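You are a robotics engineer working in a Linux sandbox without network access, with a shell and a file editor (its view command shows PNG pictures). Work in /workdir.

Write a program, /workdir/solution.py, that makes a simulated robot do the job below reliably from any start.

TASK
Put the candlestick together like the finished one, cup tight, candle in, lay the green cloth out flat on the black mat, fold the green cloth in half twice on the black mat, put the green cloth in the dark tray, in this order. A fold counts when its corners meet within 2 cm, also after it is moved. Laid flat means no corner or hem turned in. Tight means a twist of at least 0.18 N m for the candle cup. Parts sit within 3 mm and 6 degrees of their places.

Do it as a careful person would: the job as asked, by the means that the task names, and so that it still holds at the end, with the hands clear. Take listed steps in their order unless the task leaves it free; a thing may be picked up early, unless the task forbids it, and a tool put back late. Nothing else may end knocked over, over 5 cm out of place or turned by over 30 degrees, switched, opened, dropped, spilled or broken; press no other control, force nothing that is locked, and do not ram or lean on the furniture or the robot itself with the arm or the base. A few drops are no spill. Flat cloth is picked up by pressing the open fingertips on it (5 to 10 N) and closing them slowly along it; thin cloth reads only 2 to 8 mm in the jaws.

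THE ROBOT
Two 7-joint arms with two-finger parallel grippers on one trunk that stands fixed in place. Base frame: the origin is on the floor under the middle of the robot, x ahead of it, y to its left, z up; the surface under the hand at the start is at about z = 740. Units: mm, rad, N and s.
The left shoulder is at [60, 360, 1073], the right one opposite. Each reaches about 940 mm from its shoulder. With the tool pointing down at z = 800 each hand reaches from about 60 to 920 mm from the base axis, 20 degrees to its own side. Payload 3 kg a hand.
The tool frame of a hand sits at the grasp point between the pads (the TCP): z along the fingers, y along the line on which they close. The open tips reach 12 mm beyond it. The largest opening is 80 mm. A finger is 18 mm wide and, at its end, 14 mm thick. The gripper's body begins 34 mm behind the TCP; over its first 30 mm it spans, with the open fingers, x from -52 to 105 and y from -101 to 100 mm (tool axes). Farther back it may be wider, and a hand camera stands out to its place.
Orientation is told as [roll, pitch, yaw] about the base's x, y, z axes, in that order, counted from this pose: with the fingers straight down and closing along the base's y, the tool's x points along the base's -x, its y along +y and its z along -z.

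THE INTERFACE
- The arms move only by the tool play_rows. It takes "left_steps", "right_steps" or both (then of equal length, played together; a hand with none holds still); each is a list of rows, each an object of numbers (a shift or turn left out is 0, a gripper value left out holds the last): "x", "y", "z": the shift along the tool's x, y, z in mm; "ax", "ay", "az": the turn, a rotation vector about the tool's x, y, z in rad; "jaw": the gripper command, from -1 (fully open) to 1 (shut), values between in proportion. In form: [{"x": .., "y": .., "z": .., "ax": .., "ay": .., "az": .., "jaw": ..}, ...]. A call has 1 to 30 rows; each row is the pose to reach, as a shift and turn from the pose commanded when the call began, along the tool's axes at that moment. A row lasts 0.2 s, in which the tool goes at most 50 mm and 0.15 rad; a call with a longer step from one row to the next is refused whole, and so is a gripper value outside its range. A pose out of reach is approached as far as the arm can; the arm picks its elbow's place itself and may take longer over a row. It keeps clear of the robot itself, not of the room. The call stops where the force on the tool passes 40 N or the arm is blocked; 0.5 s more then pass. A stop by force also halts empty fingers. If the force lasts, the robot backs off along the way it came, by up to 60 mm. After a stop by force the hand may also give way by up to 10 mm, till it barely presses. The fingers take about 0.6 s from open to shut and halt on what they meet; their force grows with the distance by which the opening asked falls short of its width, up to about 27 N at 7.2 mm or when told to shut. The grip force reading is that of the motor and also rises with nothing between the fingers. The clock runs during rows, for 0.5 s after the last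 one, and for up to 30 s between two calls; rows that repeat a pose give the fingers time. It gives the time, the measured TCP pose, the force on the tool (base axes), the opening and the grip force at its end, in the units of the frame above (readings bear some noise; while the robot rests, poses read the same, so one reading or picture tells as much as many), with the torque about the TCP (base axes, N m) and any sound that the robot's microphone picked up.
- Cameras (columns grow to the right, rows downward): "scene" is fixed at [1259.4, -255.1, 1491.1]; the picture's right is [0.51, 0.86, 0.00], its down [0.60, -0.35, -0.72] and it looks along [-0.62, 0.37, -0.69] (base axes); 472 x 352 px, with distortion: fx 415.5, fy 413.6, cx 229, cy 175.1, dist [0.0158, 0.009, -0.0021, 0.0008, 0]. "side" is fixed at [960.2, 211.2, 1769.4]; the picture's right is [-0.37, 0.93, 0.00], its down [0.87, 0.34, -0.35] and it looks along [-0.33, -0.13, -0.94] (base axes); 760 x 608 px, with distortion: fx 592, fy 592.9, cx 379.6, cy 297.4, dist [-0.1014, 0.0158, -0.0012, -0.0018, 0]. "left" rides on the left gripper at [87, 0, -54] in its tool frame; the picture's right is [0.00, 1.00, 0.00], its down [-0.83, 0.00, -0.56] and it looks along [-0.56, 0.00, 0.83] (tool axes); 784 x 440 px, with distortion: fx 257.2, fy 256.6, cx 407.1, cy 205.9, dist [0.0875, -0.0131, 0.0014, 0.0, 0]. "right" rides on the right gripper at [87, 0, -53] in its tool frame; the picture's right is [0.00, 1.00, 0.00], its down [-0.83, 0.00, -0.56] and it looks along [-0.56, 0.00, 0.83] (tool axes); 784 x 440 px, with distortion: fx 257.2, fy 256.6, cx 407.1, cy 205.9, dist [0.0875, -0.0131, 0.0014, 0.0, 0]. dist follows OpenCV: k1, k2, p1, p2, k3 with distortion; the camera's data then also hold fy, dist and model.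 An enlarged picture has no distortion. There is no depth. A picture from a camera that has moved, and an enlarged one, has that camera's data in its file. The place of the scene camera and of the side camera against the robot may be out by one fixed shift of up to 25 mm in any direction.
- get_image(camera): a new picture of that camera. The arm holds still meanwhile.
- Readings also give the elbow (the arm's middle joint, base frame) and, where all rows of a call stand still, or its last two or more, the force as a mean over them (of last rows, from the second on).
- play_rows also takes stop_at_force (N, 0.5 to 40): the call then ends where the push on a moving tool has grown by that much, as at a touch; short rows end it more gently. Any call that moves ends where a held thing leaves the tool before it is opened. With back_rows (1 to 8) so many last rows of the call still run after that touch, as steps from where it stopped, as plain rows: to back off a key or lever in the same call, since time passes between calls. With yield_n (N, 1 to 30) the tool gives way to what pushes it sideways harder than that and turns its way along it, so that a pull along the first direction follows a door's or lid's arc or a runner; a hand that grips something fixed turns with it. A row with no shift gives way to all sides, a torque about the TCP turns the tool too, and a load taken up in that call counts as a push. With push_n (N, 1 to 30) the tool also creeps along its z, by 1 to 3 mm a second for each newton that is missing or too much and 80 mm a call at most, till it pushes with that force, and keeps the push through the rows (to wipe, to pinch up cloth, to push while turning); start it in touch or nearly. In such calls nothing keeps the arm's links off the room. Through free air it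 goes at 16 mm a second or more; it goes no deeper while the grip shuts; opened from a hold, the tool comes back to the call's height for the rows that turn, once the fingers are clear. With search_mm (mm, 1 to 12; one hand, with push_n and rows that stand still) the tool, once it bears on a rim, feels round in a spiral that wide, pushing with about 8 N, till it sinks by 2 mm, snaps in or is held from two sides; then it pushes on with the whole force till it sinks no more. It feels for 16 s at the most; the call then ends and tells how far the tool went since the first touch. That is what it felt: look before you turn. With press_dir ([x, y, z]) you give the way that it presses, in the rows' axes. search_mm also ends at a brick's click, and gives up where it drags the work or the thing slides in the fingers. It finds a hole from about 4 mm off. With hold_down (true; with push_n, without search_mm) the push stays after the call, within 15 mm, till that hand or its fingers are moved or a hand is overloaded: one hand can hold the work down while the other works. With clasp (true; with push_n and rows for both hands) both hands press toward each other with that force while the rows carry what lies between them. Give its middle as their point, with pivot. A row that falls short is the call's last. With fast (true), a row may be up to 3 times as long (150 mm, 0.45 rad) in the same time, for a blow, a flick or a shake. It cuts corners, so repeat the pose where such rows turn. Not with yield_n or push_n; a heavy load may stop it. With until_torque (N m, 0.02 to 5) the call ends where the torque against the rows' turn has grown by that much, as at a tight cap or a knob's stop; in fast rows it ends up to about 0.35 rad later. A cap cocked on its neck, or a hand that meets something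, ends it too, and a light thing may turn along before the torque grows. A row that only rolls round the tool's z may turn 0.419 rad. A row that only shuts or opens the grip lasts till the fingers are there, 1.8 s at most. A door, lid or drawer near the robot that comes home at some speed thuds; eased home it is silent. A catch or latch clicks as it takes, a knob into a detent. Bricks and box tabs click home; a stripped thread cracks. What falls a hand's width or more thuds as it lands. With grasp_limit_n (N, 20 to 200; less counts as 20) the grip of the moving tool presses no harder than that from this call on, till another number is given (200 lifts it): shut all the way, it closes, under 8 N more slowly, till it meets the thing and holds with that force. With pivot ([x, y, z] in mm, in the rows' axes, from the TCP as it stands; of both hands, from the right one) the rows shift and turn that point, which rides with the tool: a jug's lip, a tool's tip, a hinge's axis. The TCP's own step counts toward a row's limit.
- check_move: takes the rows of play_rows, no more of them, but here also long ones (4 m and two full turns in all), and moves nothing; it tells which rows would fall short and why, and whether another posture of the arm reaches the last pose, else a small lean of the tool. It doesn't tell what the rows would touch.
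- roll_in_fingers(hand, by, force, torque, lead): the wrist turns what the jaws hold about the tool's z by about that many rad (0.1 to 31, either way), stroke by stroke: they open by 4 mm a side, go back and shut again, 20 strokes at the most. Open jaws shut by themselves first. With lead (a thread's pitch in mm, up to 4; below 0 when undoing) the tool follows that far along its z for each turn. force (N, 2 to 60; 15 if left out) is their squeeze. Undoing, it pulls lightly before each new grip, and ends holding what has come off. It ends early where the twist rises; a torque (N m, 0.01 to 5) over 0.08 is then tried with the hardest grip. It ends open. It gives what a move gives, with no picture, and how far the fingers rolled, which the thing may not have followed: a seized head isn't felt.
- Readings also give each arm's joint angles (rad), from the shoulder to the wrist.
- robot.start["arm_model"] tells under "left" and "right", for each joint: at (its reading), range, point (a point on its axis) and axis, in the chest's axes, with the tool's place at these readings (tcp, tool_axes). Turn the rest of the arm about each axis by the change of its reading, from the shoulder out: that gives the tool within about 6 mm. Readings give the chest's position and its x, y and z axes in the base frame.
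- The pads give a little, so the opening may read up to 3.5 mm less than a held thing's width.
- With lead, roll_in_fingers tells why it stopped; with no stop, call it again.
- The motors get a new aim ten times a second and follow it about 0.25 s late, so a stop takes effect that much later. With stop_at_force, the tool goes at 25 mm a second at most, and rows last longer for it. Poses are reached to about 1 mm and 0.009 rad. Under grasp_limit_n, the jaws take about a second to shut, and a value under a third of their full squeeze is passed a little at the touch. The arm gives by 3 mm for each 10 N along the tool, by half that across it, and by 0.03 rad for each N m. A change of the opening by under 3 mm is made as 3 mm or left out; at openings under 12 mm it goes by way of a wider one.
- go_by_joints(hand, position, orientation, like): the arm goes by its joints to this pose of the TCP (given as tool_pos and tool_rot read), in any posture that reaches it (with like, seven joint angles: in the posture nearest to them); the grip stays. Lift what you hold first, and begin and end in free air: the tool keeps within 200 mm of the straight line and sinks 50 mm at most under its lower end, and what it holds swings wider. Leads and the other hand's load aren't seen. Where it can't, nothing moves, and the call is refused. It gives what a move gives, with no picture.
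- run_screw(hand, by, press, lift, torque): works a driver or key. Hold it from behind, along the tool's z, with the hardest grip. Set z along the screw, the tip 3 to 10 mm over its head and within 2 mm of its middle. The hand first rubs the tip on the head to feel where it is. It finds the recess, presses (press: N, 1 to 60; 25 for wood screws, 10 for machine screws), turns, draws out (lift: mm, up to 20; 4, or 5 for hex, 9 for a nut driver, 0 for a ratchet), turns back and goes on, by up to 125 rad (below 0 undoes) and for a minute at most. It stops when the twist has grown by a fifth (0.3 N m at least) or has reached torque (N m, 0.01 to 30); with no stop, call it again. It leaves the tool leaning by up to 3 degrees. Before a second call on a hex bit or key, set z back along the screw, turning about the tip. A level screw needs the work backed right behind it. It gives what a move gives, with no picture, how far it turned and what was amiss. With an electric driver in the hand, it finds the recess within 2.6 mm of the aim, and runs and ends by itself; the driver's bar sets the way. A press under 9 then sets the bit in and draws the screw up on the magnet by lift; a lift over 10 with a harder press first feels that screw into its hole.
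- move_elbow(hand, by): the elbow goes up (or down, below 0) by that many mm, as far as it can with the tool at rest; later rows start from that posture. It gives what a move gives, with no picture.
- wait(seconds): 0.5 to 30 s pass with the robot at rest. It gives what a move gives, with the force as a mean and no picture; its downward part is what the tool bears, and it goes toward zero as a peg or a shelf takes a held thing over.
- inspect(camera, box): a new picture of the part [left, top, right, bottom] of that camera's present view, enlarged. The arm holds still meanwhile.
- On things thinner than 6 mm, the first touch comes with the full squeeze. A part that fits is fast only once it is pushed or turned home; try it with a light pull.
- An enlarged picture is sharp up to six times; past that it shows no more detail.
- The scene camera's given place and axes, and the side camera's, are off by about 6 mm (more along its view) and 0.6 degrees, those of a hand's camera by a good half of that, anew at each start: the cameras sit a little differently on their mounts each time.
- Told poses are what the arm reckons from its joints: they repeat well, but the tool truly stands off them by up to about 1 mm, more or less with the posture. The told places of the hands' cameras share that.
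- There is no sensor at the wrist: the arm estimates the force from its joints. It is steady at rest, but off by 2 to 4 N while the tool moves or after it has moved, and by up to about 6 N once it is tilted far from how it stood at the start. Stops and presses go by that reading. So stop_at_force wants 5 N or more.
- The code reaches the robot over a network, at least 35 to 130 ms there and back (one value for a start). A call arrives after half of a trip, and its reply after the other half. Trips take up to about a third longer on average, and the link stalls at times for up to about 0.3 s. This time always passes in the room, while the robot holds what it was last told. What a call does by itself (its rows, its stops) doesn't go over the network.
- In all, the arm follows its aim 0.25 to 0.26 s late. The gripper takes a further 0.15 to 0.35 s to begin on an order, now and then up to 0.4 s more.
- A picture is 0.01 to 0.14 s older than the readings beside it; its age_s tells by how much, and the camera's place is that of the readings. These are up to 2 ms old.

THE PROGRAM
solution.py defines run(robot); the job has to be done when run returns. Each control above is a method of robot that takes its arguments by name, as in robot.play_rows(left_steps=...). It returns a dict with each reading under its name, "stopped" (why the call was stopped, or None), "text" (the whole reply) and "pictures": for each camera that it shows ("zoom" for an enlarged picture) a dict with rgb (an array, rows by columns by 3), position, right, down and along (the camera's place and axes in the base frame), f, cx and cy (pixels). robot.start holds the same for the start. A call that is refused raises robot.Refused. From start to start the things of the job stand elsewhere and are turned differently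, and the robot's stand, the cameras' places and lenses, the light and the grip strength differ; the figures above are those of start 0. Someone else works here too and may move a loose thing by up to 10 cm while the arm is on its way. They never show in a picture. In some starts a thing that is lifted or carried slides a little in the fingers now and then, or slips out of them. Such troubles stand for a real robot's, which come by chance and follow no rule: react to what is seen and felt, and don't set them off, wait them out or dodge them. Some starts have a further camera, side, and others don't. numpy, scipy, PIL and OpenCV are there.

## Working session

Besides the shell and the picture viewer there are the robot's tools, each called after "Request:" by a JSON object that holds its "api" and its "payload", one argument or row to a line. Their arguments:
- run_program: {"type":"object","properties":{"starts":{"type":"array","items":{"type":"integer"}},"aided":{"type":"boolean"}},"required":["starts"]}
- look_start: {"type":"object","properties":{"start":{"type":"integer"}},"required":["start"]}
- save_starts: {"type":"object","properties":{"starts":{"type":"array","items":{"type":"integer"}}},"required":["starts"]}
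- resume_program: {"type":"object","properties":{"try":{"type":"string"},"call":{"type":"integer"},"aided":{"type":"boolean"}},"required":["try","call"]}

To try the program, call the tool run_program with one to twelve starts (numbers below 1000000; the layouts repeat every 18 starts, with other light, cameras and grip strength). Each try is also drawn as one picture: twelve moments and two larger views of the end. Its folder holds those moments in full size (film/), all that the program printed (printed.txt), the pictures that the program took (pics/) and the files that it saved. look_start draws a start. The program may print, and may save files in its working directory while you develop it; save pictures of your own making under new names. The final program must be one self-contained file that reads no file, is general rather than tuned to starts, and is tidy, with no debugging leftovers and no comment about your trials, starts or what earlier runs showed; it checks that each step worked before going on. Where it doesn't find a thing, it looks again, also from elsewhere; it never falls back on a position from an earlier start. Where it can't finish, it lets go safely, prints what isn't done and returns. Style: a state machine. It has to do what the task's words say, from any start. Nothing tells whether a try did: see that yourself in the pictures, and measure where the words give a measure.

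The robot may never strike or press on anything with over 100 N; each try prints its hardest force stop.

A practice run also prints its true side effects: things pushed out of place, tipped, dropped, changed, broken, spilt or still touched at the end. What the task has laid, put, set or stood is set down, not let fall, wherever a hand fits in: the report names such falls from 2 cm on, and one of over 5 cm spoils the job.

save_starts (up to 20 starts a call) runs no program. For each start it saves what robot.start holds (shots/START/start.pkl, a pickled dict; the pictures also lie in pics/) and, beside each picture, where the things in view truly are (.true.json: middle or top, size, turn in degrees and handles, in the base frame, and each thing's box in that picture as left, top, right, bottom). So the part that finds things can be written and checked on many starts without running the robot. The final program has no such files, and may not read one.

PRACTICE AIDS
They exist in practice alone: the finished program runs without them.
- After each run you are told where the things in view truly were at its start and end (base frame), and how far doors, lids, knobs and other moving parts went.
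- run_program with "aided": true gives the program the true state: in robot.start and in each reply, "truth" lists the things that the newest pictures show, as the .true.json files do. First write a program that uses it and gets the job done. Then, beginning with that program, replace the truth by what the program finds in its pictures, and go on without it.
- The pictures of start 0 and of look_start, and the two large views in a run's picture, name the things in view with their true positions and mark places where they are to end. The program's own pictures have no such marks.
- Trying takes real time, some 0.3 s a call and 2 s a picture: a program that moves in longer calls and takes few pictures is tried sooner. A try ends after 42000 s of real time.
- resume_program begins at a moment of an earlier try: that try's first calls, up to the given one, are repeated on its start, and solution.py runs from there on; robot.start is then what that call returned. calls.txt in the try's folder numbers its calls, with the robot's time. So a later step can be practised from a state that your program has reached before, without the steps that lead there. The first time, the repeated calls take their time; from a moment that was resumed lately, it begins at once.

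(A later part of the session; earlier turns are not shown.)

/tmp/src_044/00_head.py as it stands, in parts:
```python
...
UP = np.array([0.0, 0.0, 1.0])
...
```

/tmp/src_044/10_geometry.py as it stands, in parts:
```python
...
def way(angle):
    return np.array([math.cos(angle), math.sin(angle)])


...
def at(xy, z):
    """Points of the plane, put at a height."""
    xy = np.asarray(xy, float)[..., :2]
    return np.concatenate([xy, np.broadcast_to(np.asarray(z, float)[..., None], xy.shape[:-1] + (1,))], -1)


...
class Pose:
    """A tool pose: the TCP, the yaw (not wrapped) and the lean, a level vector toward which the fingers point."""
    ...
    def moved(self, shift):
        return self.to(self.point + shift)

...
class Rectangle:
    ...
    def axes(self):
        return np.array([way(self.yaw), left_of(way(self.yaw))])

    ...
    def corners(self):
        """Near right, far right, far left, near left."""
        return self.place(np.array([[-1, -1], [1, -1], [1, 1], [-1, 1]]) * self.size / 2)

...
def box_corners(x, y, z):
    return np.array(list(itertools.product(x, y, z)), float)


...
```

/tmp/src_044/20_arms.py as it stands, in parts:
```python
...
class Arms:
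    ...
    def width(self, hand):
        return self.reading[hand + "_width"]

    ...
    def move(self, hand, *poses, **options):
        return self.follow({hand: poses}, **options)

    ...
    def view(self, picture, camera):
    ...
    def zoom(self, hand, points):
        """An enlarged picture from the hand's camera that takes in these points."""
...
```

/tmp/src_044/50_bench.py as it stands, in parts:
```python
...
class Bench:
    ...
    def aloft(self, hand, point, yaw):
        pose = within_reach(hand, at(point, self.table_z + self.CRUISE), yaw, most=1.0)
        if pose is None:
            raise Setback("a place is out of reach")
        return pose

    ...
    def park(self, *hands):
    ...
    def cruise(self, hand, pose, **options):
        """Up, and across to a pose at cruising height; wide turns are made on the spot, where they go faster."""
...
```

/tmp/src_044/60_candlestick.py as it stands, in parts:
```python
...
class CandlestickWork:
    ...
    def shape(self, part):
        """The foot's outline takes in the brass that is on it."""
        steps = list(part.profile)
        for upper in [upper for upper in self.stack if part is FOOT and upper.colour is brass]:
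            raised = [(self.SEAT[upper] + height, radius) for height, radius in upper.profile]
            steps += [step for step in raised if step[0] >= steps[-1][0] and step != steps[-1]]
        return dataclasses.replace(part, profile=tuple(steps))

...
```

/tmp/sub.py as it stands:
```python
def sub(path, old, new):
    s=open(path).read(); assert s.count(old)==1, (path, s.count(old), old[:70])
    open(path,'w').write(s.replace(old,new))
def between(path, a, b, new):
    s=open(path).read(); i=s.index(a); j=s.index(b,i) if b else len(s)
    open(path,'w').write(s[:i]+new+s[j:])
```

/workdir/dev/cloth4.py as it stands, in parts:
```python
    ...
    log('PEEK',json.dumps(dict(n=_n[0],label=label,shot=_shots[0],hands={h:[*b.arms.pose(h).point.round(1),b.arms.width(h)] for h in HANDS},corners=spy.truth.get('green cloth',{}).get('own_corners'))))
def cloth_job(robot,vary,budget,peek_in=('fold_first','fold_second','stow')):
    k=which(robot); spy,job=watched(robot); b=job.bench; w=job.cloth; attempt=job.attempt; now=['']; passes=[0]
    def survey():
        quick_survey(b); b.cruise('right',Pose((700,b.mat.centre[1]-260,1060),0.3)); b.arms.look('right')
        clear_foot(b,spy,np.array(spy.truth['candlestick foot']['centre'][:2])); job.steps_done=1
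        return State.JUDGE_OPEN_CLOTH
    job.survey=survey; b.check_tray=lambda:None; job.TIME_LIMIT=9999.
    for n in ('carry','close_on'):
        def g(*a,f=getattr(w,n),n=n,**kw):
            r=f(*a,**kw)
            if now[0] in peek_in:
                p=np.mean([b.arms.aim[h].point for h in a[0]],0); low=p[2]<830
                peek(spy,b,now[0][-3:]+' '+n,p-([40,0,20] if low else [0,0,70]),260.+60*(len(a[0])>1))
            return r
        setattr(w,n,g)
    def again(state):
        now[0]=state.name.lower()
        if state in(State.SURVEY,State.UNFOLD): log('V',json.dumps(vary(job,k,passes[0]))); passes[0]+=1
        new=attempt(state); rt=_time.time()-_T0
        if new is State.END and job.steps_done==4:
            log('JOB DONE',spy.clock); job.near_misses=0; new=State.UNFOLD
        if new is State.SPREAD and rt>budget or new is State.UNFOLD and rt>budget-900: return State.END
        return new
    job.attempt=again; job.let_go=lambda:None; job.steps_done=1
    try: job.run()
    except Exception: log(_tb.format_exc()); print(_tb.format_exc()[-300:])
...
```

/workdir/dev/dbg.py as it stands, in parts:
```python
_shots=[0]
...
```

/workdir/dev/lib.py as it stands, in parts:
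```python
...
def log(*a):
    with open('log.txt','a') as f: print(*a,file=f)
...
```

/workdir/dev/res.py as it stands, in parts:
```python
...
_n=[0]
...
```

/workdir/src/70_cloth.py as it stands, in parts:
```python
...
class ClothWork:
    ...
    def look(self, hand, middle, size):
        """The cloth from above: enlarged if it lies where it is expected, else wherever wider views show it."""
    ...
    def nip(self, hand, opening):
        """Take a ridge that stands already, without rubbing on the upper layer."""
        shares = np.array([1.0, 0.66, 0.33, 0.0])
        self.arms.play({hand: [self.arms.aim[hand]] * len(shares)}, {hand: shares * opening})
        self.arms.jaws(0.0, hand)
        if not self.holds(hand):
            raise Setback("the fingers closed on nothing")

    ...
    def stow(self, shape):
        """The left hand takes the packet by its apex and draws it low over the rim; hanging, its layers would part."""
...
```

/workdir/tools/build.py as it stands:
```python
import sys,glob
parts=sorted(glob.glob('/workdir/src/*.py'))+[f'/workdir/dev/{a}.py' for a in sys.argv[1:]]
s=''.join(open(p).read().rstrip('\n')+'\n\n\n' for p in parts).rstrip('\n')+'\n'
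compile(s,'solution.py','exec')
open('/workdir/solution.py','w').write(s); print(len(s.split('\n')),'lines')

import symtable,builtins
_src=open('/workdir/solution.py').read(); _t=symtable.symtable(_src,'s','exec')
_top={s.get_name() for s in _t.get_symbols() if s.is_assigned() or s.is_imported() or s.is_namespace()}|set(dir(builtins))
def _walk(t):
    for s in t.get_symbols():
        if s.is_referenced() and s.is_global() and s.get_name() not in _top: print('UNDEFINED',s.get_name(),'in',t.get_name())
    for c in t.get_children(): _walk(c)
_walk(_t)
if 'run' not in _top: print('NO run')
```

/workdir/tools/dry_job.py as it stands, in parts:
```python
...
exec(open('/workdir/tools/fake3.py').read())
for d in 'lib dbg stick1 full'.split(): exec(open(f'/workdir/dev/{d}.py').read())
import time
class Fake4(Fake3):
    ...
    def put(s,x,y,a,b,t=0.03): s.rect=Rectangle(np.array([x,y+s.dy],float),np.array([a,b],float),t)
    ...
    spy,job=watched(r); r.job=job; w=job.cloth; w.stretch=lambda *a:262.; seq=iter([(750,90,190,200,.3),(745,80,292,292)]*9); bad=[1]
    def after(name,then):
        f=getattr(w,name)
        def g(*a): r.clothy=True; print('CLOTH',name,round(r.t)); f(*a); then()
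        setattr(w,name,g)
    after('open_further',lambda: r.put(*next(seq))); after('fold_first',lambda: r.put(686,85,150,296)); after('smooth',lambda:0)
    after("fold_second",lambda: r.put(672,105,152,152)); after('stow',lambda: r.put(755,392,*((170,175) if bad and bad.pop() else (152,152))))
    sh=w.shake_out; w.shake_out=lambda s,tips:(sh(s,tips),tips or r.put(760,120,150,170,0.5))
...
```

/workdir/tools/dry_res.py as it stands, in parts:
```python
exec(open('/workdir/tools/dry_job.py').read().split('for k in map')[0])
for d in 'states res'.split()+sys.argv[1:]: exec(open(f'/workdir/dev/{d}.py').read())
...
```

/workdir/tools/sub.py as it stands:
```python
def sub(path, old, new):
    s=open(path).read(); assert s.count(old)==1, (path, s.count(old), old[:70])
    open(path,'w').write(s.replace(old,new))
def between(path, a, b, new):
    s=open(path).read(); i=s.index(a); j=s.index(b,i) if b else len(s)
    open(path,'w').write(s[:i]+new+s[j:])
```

```bash
cd /workdir; cat > dev/cloth5.py <<'EOF'
import pickle
def keep(spy,view,label):
    _n[0]+=1; c=spy.truth.get('green cloth',{}).get('own_corners')
    pickle.dump(dict(rgb=view.rgb,position=view.position,right=view.axes[:,0],down=view.axes[:,1],along=view.axes[:,2],f=view.focal[0],fy=view.focal[1],cx=view.middle[0],cy=view.middle[1],dist=view.dist,hidden=view.hidden,corners=c,label=label,shot=_shots[0],n=spy.n),open(f'view_{_n[0]:03d}.pkl','wb'))
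    log('KEEP',json.dumps(dict(k=_n[0],label=label,shot=_shots[0],corners=c)))
def low_views(spy,job):
    b=job.bench; a=b.arms; z=b.mat_z; nr,fr,fl,nl=job.shape.corners(); b.park('left')
    poses=[(Pose(at((nr+fr)/2+[-15,-15],z+45),math.pi/2,(0,.42)),[at(nr+[-25,0],z-5),at(fr+[20,0],z+25)],'side'),
           (Pose(at(nr+[5,5],z+45),math.pi/4,.42*way(math.pi/4)),at(nr+[12,12],z)+34*box_corners((-1,1),(-1,1),(0,.5)),'corner'),
           (Pose(at((nr+nl)/2+[-15,-15],z+45),0.,(.42,0)),[at(nr+[0,-25],z-5),at(nl+[0,20],z+25)],'front')]
    b.cruise('right',b.aloft('right',poses[0][0].point,poses[0][0].yaw),width=80.); a.move('right',poses[0][0].moved(UP*80))
    for p,pts,label in poses: a.move('right',p); keep(spy,a.zoom('right',np.array(pts)),label)
    b.park('right')
def vary(job,k,n):
    w=job.cloth; w.ARCH_HEIGHT,w.ARCH_OPENING=[(60.,42.),(54.,36.),(54.,46.)][(k+n)%3]; job.SLACK=(12.,20.,30.)
    return dict(h=w.ARCH_HEIGHT,opening=w.ARCH_OPENING)
def instrument(spy,job):
    w=job.cloth; b=job.bench; nip=w.nip; stow=w.stow; go=w.go_to; seen=w.seen_from
    def nip2(*a): keep(spy,b.arms.look('right'),'astride'); nip(*a); keep(spy,b.arms.look('right'),f"shut {b.arms.width('left')} {b.arms.width('right')}")
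    def stow2(s):
        if not job.stowed: low_views(spy,job)
        stow(s)
    def go2(g):
        if list(g)==['left'] and b.arms.aim['right'].point[2]<900: keep(spy,b.arms.look('right'),'strip front')
        go(g)
    def seen2(hand,middle,size=None):
        s=seen(hand,middle,size)
        if s and (job.folds or s.area>.9*292**2): keep(spy,s.view,f'top {job.folds} {int(job.stowed)}')
        return s
    w.nip=nip2; w.stow=stow2; w.go_to=go2; w.seen_from=seen2
def run(robot): cloth_job(robot,vary,4400,peek_in=(),extra=instrument)
EOF
python - <<'EOF'
exec(open('/workdir/tools/sub.py').read())
sub('dev/cloth3.py',"peek_in=('fold_first','fold_second','stow')):","peek_in=('fold_first','fold_second','stow'),extra=lambda *a:None):")
sub('dev/cloth3.py',"    job.survey=survey;","    extra(spy,job); job.survey=survey;")
sub('tools/dry_job.py',"'lib dbg stick1 full'.split()","'lib dbg stick1 full cloth3 cloth5'.split()")
sub('tools/dry_job.py',"r.put(672,105,152,152)","r.put(705,125-(r.dy>50)*100,152,152)")
sub('tools/dry_job.py',"    def after(name,then):","    if os.environ.get('INS'): instrument(spy,job)\n    def after(name,then):")
EOF
head -5 dev/cloth3.py | cut -c1-100; cd /tmp/w; INS=1 timeout 500 python /workdir/tools/dry_job.py 2 3 2>&1 | sed -n '/CLOTH fold_second/,/CLOTH open/p' | cut -c1-150 | head -90
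```

```text
def true_D(spy):
    c=np.array(spy.truth['green cloth']['own_corners']); return max(norm(a-b) for a,b in itertools.c
def run(robot):
    k=which(robot); spy=Spy(robot); b=Bench(spy); watch_cloth(spy); w=ClothWork(b)
    try:
CLOTH fold_second 130
   l [ 530.  500. 1060.] -3.06 [-0. -0.] w 80 low 306 room 30
   r [ 557.   32. 1060.] 0.03 [0. 0.] w 40 low 306 room 30
   r [557. 182. 797.] 0.03 [0.5 0. ] w 40 low 40 room 30
   l [ 752.  187. 1060.] -3.11 [-0. -0.] w 46 low 306 room 30
   l [752. 187. 768.] -3.11 [-0. -0.] w 46 low 14 room 30
   l [752. 187. 759.] -3.11 [-0. -0.] w 46 low 5 room 30
   l [752. 187. 759.] -3.11 [-0. -0.] w 2 low 5 room 30
   l [752. 187. 759.] -3.11 [-0. -0.] w 2 low 5 room 30
   l [752. 187. 771.] -3.11 [0. 0.] w 2 low 17 room 30
   l [752. 187. 800.] -3.11 [-0.1 -0. ] w 2 low 45 room 30
   r [652. 185. 800.] 0.03 [0.5 0. ] w 40 low 43 room 30
   r [652. 185. 762.] 0.03 [0.5 0. ] w 40 low 5 room 30
   r [652. 185. 762.] 0.03 [0.5 0. ] w 2 low 5 room 30
   r [652. 185. 762.] 0.03 [0.5 0. ] w 2 low 5 room 30
   l [757. 187. 922.] -3.11 [-0.1 -0. ] w 2 low 167 room 30
   r [648. 185. 922.] 0.03 [0.5 0. ] w 2 low 165 room 30
   l [500. 207. 927.] -1.57 [-0.  0.] w 2 low 173 room 30
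   r [500.  98. 927.] 1.57 [-0.   0.2] w 2 low 171 room 30
   l [728. 207. 774.] -1.57 [-0.  0.] w 2 low 20 room 30
   r [728.  98. 774.] 1.57 [-0.   0.2] w 2 low 18 room 30
   l [728. 207. 769.] -1.57 [-0.  0.] w 2 low 15 room 30
   r [728.  98. 771.] 1.57 [-0.   0.2] w 2 low 15 room 30
   l [728. 207. 769.] -1.57 [-0.  0.] w 32 low 15 room 30
   r [728.  98. 771.] 1.57 [-0.   0.2] w 32 low 15 room 30
   l [728. 207. 824.] -1.57 [-0.  0.] w 32 low 70 room 30
   r [728.  98. 826.] 1.57 [-0.   0.2] w 32 low 70 room 30
   l [ 728.  207. 1060.] -1.57 [-0.  0.] w 32 low 306 room 30
   r [ 718.   91. 1060.] 1.57 [-0.   0.2] w 32 low 304 room 30
   r [ 530. -200. 1060.] 1.57 [-0.  0.] w 32 low 306 room 30
   l [ 631.  210. 1056.] -3.14 [ 0.4 -0. ] w 80 low 299 room 30
CLOTH stow 173
   l [ 732.  271. 1060.] -0.75 [ 0. -0.] w 44 low 306 room 30
   l [732. 271. 768.] -0.75 [ 0. -0.] w 44 low 14 room 30
   l [732. 271. 759.] -0.75 [ 0. -0.] w 44 low 5 room 25
   l [732. 271. 759.] -0.75 [ 0. -0.] w 2 low 5 room 25
   l [732. 271. 759.] -0.75 [ 0. -0.] w 2 low 5 room 25
   l [732. 271. 779.] -0.75 [ 0. -0.] w 2 low 25 room 30
   l [795. 561. 784.] -0.79 [0. 0.] w 2 low 30 room 25
   l [795. 561. 773.] -0.79 [0. 0.] w 2 low 19 room 15
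   l [795. 561. 773.] -0.79 [0. 0.] w 24 low 19 room 15
   l [805. 571. 838.] -0.79 [0. 0.] w 24 low 84 room 30
   l [ 799.  569. 1060.] -0.79 [0. 0.] w 24 low 306 room 30
   l [ 681.  499. 1056.] -3.14 [0.4 0. ] w 80 low 299 room 30
   l [ 754.  491. 1060.] -1.54 [ 0. -0.] w 64 low 306 room 30
   l [754. 491. 771.] -1.54 [ 0. -0.] w 64 low 17 room 30
   l [754. 491. 762.] -1.54 [ 0. -0.] w 64 low 8 room 30
   l [754. 491. 762.] -1.54 [ 0. -0.] w 2 low 8 room 30
   l [754. 491. 762.] -1.54 [ 0. -0.] w 2 low 8 room 30
   l [754. 491. 787.] -1.54 [ 0. -0.] w 2 low 33 room 30
   l [ 585.   40. 1142.] -1.54 [0. 0.] w 2 low 388 room 30
   l [825. 295. 782.] -1.54 [0. 0.] w 2 low 28 room 30
   l [825. 295. 764.] -1.54 [0. 0.] w 2 low 10 room 30
   l [825. 295. 764.] -1.54 [0. 0.] w 56 low 10 room 30
   l [825. 295. 819.] -1.54 [0. 0.] w 56 low 65 room 30
   l [ 825.  295. 1060.] -1.54 [0. 0.] w 56 low 306 room 30
   l [ 530.  500. 1060.] -1.54 [0. 0.] w 56 low 306 room 30
   r [ 686.  190. 1056.] 3.14 [ 0.4 -0. ] w 80 low 299 room 30
CLOTH open_further 226
CLOTH fold_second 316
   l [ 530.  500. 1060.] -3.06 [-0. -0.] w 80 low 306 room 30
   r [ 557.   32. 1060.] 0.03 [0. 0.] w 40 low 306 room 30
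   r [557. 182. 797.] 0.03 [0.5 0. ] w 40 low 40 room 30
   l [ 752.  187. 1060.] -3.11 [-0. -0.] w 46 low 306 room 30
   l [752. 187. 768.] -3.11 [-0. -0.] w 46 low 14 room 30
   l [752. 187. 759.] -3.11 [-0. -0.] w 46 low 5 room 30
   l [752. 187. 759.] -3.11 [-0. -0.] w 2 low 5 room 30
   l [752. 187. 759.] -3.11 [-0. -0.] w 2 low 5 room 30
   l [752. 187. 771.] -3.11 [0. 0.] w 2 low 17 room 30
   l [752. 187. 800.] -3.11 [-0.1 -0. ] w 2 low 45 room 30
   r [652. 185. 800.] 0.03 [0.5 0. ] w 40 low 43 room 30
   r [652. 185. 762.] 0.03 [0.5 0. ] w 40 low 5 room 30
   r [652. 185. 762.] 0.03 [0.5 0. ] w 2 low 5 room 30
   r [652. 185. 762.] 0.03 [0.5 0. ] w 2 low 5 room 30
   l [757. 187. 922.] -3.11 [-0.1 -0. ] w 2 low 167 room 30
   r [648. 185. 922.] 0.03 [0.5 0. ] w 2 low 165 room 30
   l [500. 207. 927.] -1.57 [-0.  0.] w 2 low 173 room 30
   r [500.  98. 927.] 1.57 [-0.   0.2] w 2 low 171 room 30
   l [728. 207. 774.] -1.57 [-0.  0.] w 2 low 20 room 30
   r [728.  98. 774.] 1.57 [-0.   0.2] w 2 low 18 room 30
   l [728. 207. 769.] -1.57 [-0.  0.] w 2 low 15 room 30
   r [728.  98. 771.] 1.57 [-0.   0.2] w 2 low 15 room 30
   l [728. 207. 769.] -1.57 [-0.  0.] w 32 low 15 room 30
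   r [728.  98. 771.] 1.57 [-0.   0.2] w 32 low 15 room 30
   l [728. 207. 824.] -1.57 [-0.  0.] w 32 low 70 room 30
   r [728.  98. 826.] 1.57 [-0.   0.2] w 32 low 70 room 30
   l [ 728.  207. 1060.] -1.57 [-0.  0.] w 32 low 306 room 30
   r [ 718.   91. 1060.] 1.57 [-0.   0.2] w 32 low 304 room 30
   r [ 530. -200. 1060.] 1.57 [-0.  0.] w 32 low 306 room 30
   l [ 631.  210. 1056.] -3.14 [ 0.4 -0. ] w 80 low 299 room 30Traceback (most recent call last):
  File "<stdin>", line 2, in <module>
  File "<string>", line 2, in sub
AssertionError: ('dev/cloth3.py', 0, "peek_in=('fold_first','fold_second','stow')):")
```

```bash
cd /workdir; python - <<'EOF'
exec(open('/workdir/tools/sub.py').read())
sub('dev/cloth4.py',"peek_in=('fold_first','fold_second','stow')):","peek_in=('fold_first','fold_second','stow'),extra=lambda *a:None):")
sub('dev/cloth4.py',"    job.survey=survey;","    extra(spy,job); job.survey=survey;")
sub('tools/dry_job.py',"'lib dbg stick1 full'.split()","'lib dbg stick1 full cloth4 cloth5'.split()")
sub('tools/dry_job.py',"r.put(672,105,152,152)","r.put(700,130-(r.dy>50)*80,152,152)")
sub('tools/dry_job.py',"    def after(name,then):","    if os.environ.get('INS'): instrument(spy,job)\n    def after(name,then):")
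EOF
cd /tmp/w; INS=1 timeout 500 python /workdir/tools/dry_job.py 2 3 0 2>&1 | sed -n '/CLOTH stow/,/CLOTH open/p' | cut -c1-150 | head -24; grep -h "KEEP\|SETBACK" log3.txt log0.txt | cut -c1-120 | head -30; cd /workdir; python tools/build.py lib dbg stick1 full cloth4 cloth5
```

```text
CLOTH stow 173
   l [ 530.  500. 1060.] -3.06 [-0. -0.] w 80 low 306 room 30
   r [ 686.   60. 1060.] 1.57 [-0.  0.] w 80 low 306 room 30
   r [686.  60. 867.] 1.57 [-0.   0.4] w 80 low 110 room 30
   r [686.  60. 787.] 1.57 [-0.   0.4] w 80 low 30 room 30
   r [631.  78. 787.] 0.79 [0.3 0.3] w 80 low 30 room 30
   r [609. 134. 787.] 0.0 [ 0.4 -0. ] w 80 low 30 room 30
   r [ 609.  134. 1060.] 0.0 [ 0.4 -0. ] w 80 low 303 room 30
   r [ 530. -200. 1060.] 0.0 [ 0. -0.] w 80 low 306 room 30
   l [ 760.  216. 1060.] -0.76 [-0. -0.] w 44 low 306 room 30
   l [760. 216. 768.] -0.76 [-0. -0.] w 44 low 14 room 30
   l [760. 216. 759.] -0.76 [-0. -0.] w 44 low 5 room 30
   l [760. 216. 759.] -0.76 [-0. -0.] w 2 low 5 room 30
   l [760. 216. 759.] -0.76 [-0. -0.] w 2 low 5 room 30
   l [760. 216. 779.] -0.76 [0. 0.] w 2 low 25 room 30
   l [795. 561. 784.] -0.79 [0. 0.] w 2 low 30 room 25
   l [795. 561. 773.] -0.79 [0. 0.] w 2 low 19 room 15
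   l [795. 561. 773.] -0.79 [0. 0.] w 24 low 19 room 15
   l [805. 571. 838.] -0.79 [0. 0.] w 24 low 84 room 30
   l [ 799.  569. 1060.] -0.79 [0. 0.] w 24 low 306 room 30
   l [ 681.  499. 1056.] -3.14 [0.4 0. ] w 80 low 299 room 30
   l [ 754.  491. 1060.] -1.54 [ 0. -0.] w 64 low 306 room 30
   l [754. 491. 771.] -1.54 [ 0. -0.] w 64 low 17 room 30
   l [754. 491. 762.] -1.54 [ 0. -0.] w 64 low 8 room 30
KEEP {"k": 1, "label": "top 0 0", "shot": 2, "corners": null}
KEEP {"k": 2, "label": "top 1 0", "shot": 3, "corners": null}
KEEP {"k": 3, "label": "strip front", "shot": 4, "corners": null}
KEEP {"k": 4, "label": "astride", "shot": 4, "corners": null}
KEEP {"k": 5, "label": "shut 2.5 2.5", "shot": 4, "corners": null}
KEEP {"k": 6, "label": "top 2 0", "shot": 4, "corners": null}
KEEP {"k": 7, "label": "side", "shot": 5, "corners": null}
KEEP {"k": 8, "label": "corner", "shot": 5, "corners": null}
KEEP {"k": 9, "label": "front", "shot": 5, "corners": null}
KEEP {"k": 10, "label": "top 2 1", "shot": 5, "corners": null}
KEEP {"k": 11, "label": "top 0 0", "shot": 8, "corners": null}
KEEP {"k": 12, "label": "top 1 0", "shot": 9, "corners": null}
KEEP {"k": 13, "label": "strip front", "shot": 10, "corners": null}
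KEEP {"k": 14, "label": "astride", "shot": 10, "corners": null}
KEEP {"k": 15, "label": "shut 2.5 2.5", "shot": 10, "corners": null}
KEEP {"k": 16, "label": "top 2 0", "shot": 10, "corners": null}
KEEP {"k": 17, "label": "side", "shot": 11, "corners": null}
KEEP {"k": 18, "label": "corner", "shot": 11, "corners": null}
KEEP {"k": 19, "label": "front", "shot": 11, "corners": null}
KEEP {"k": 20, "label": "top 2 1", "shot": 11, "corners": null}
KEEP {"k": 21, "label": "top 0 0", "shot": 16, "corners": null}
KEEP {"k": 22, "label": "top 1 0", "shot": 18, "corners": null}
KEEP {"k": 23, "label": "strip front", "shot": 20, "corners": null}
KEEP {"k": 24, "label": "astride", "shot": 20, "corners": null}
KEEP {"k": 25, "label": "shut 2.5 2.5", "shot": 20, "corners": null}
KEEP {"k": 26, "label": "top 2 0", "shot": 20, "corners": null}
KEEP {"k": 27, "label": "side", "shot": 22, "corners": null}
KEEP {"k": 28, "label": "corner", "shot": 22, "corners": null}
KEEP {"k": 29, "label": "front", "shot": 22, "corners": null}
KEEP {"k": 30, "label": "top 2 1", "shot": 22, "corners": null}
2687 lines
```

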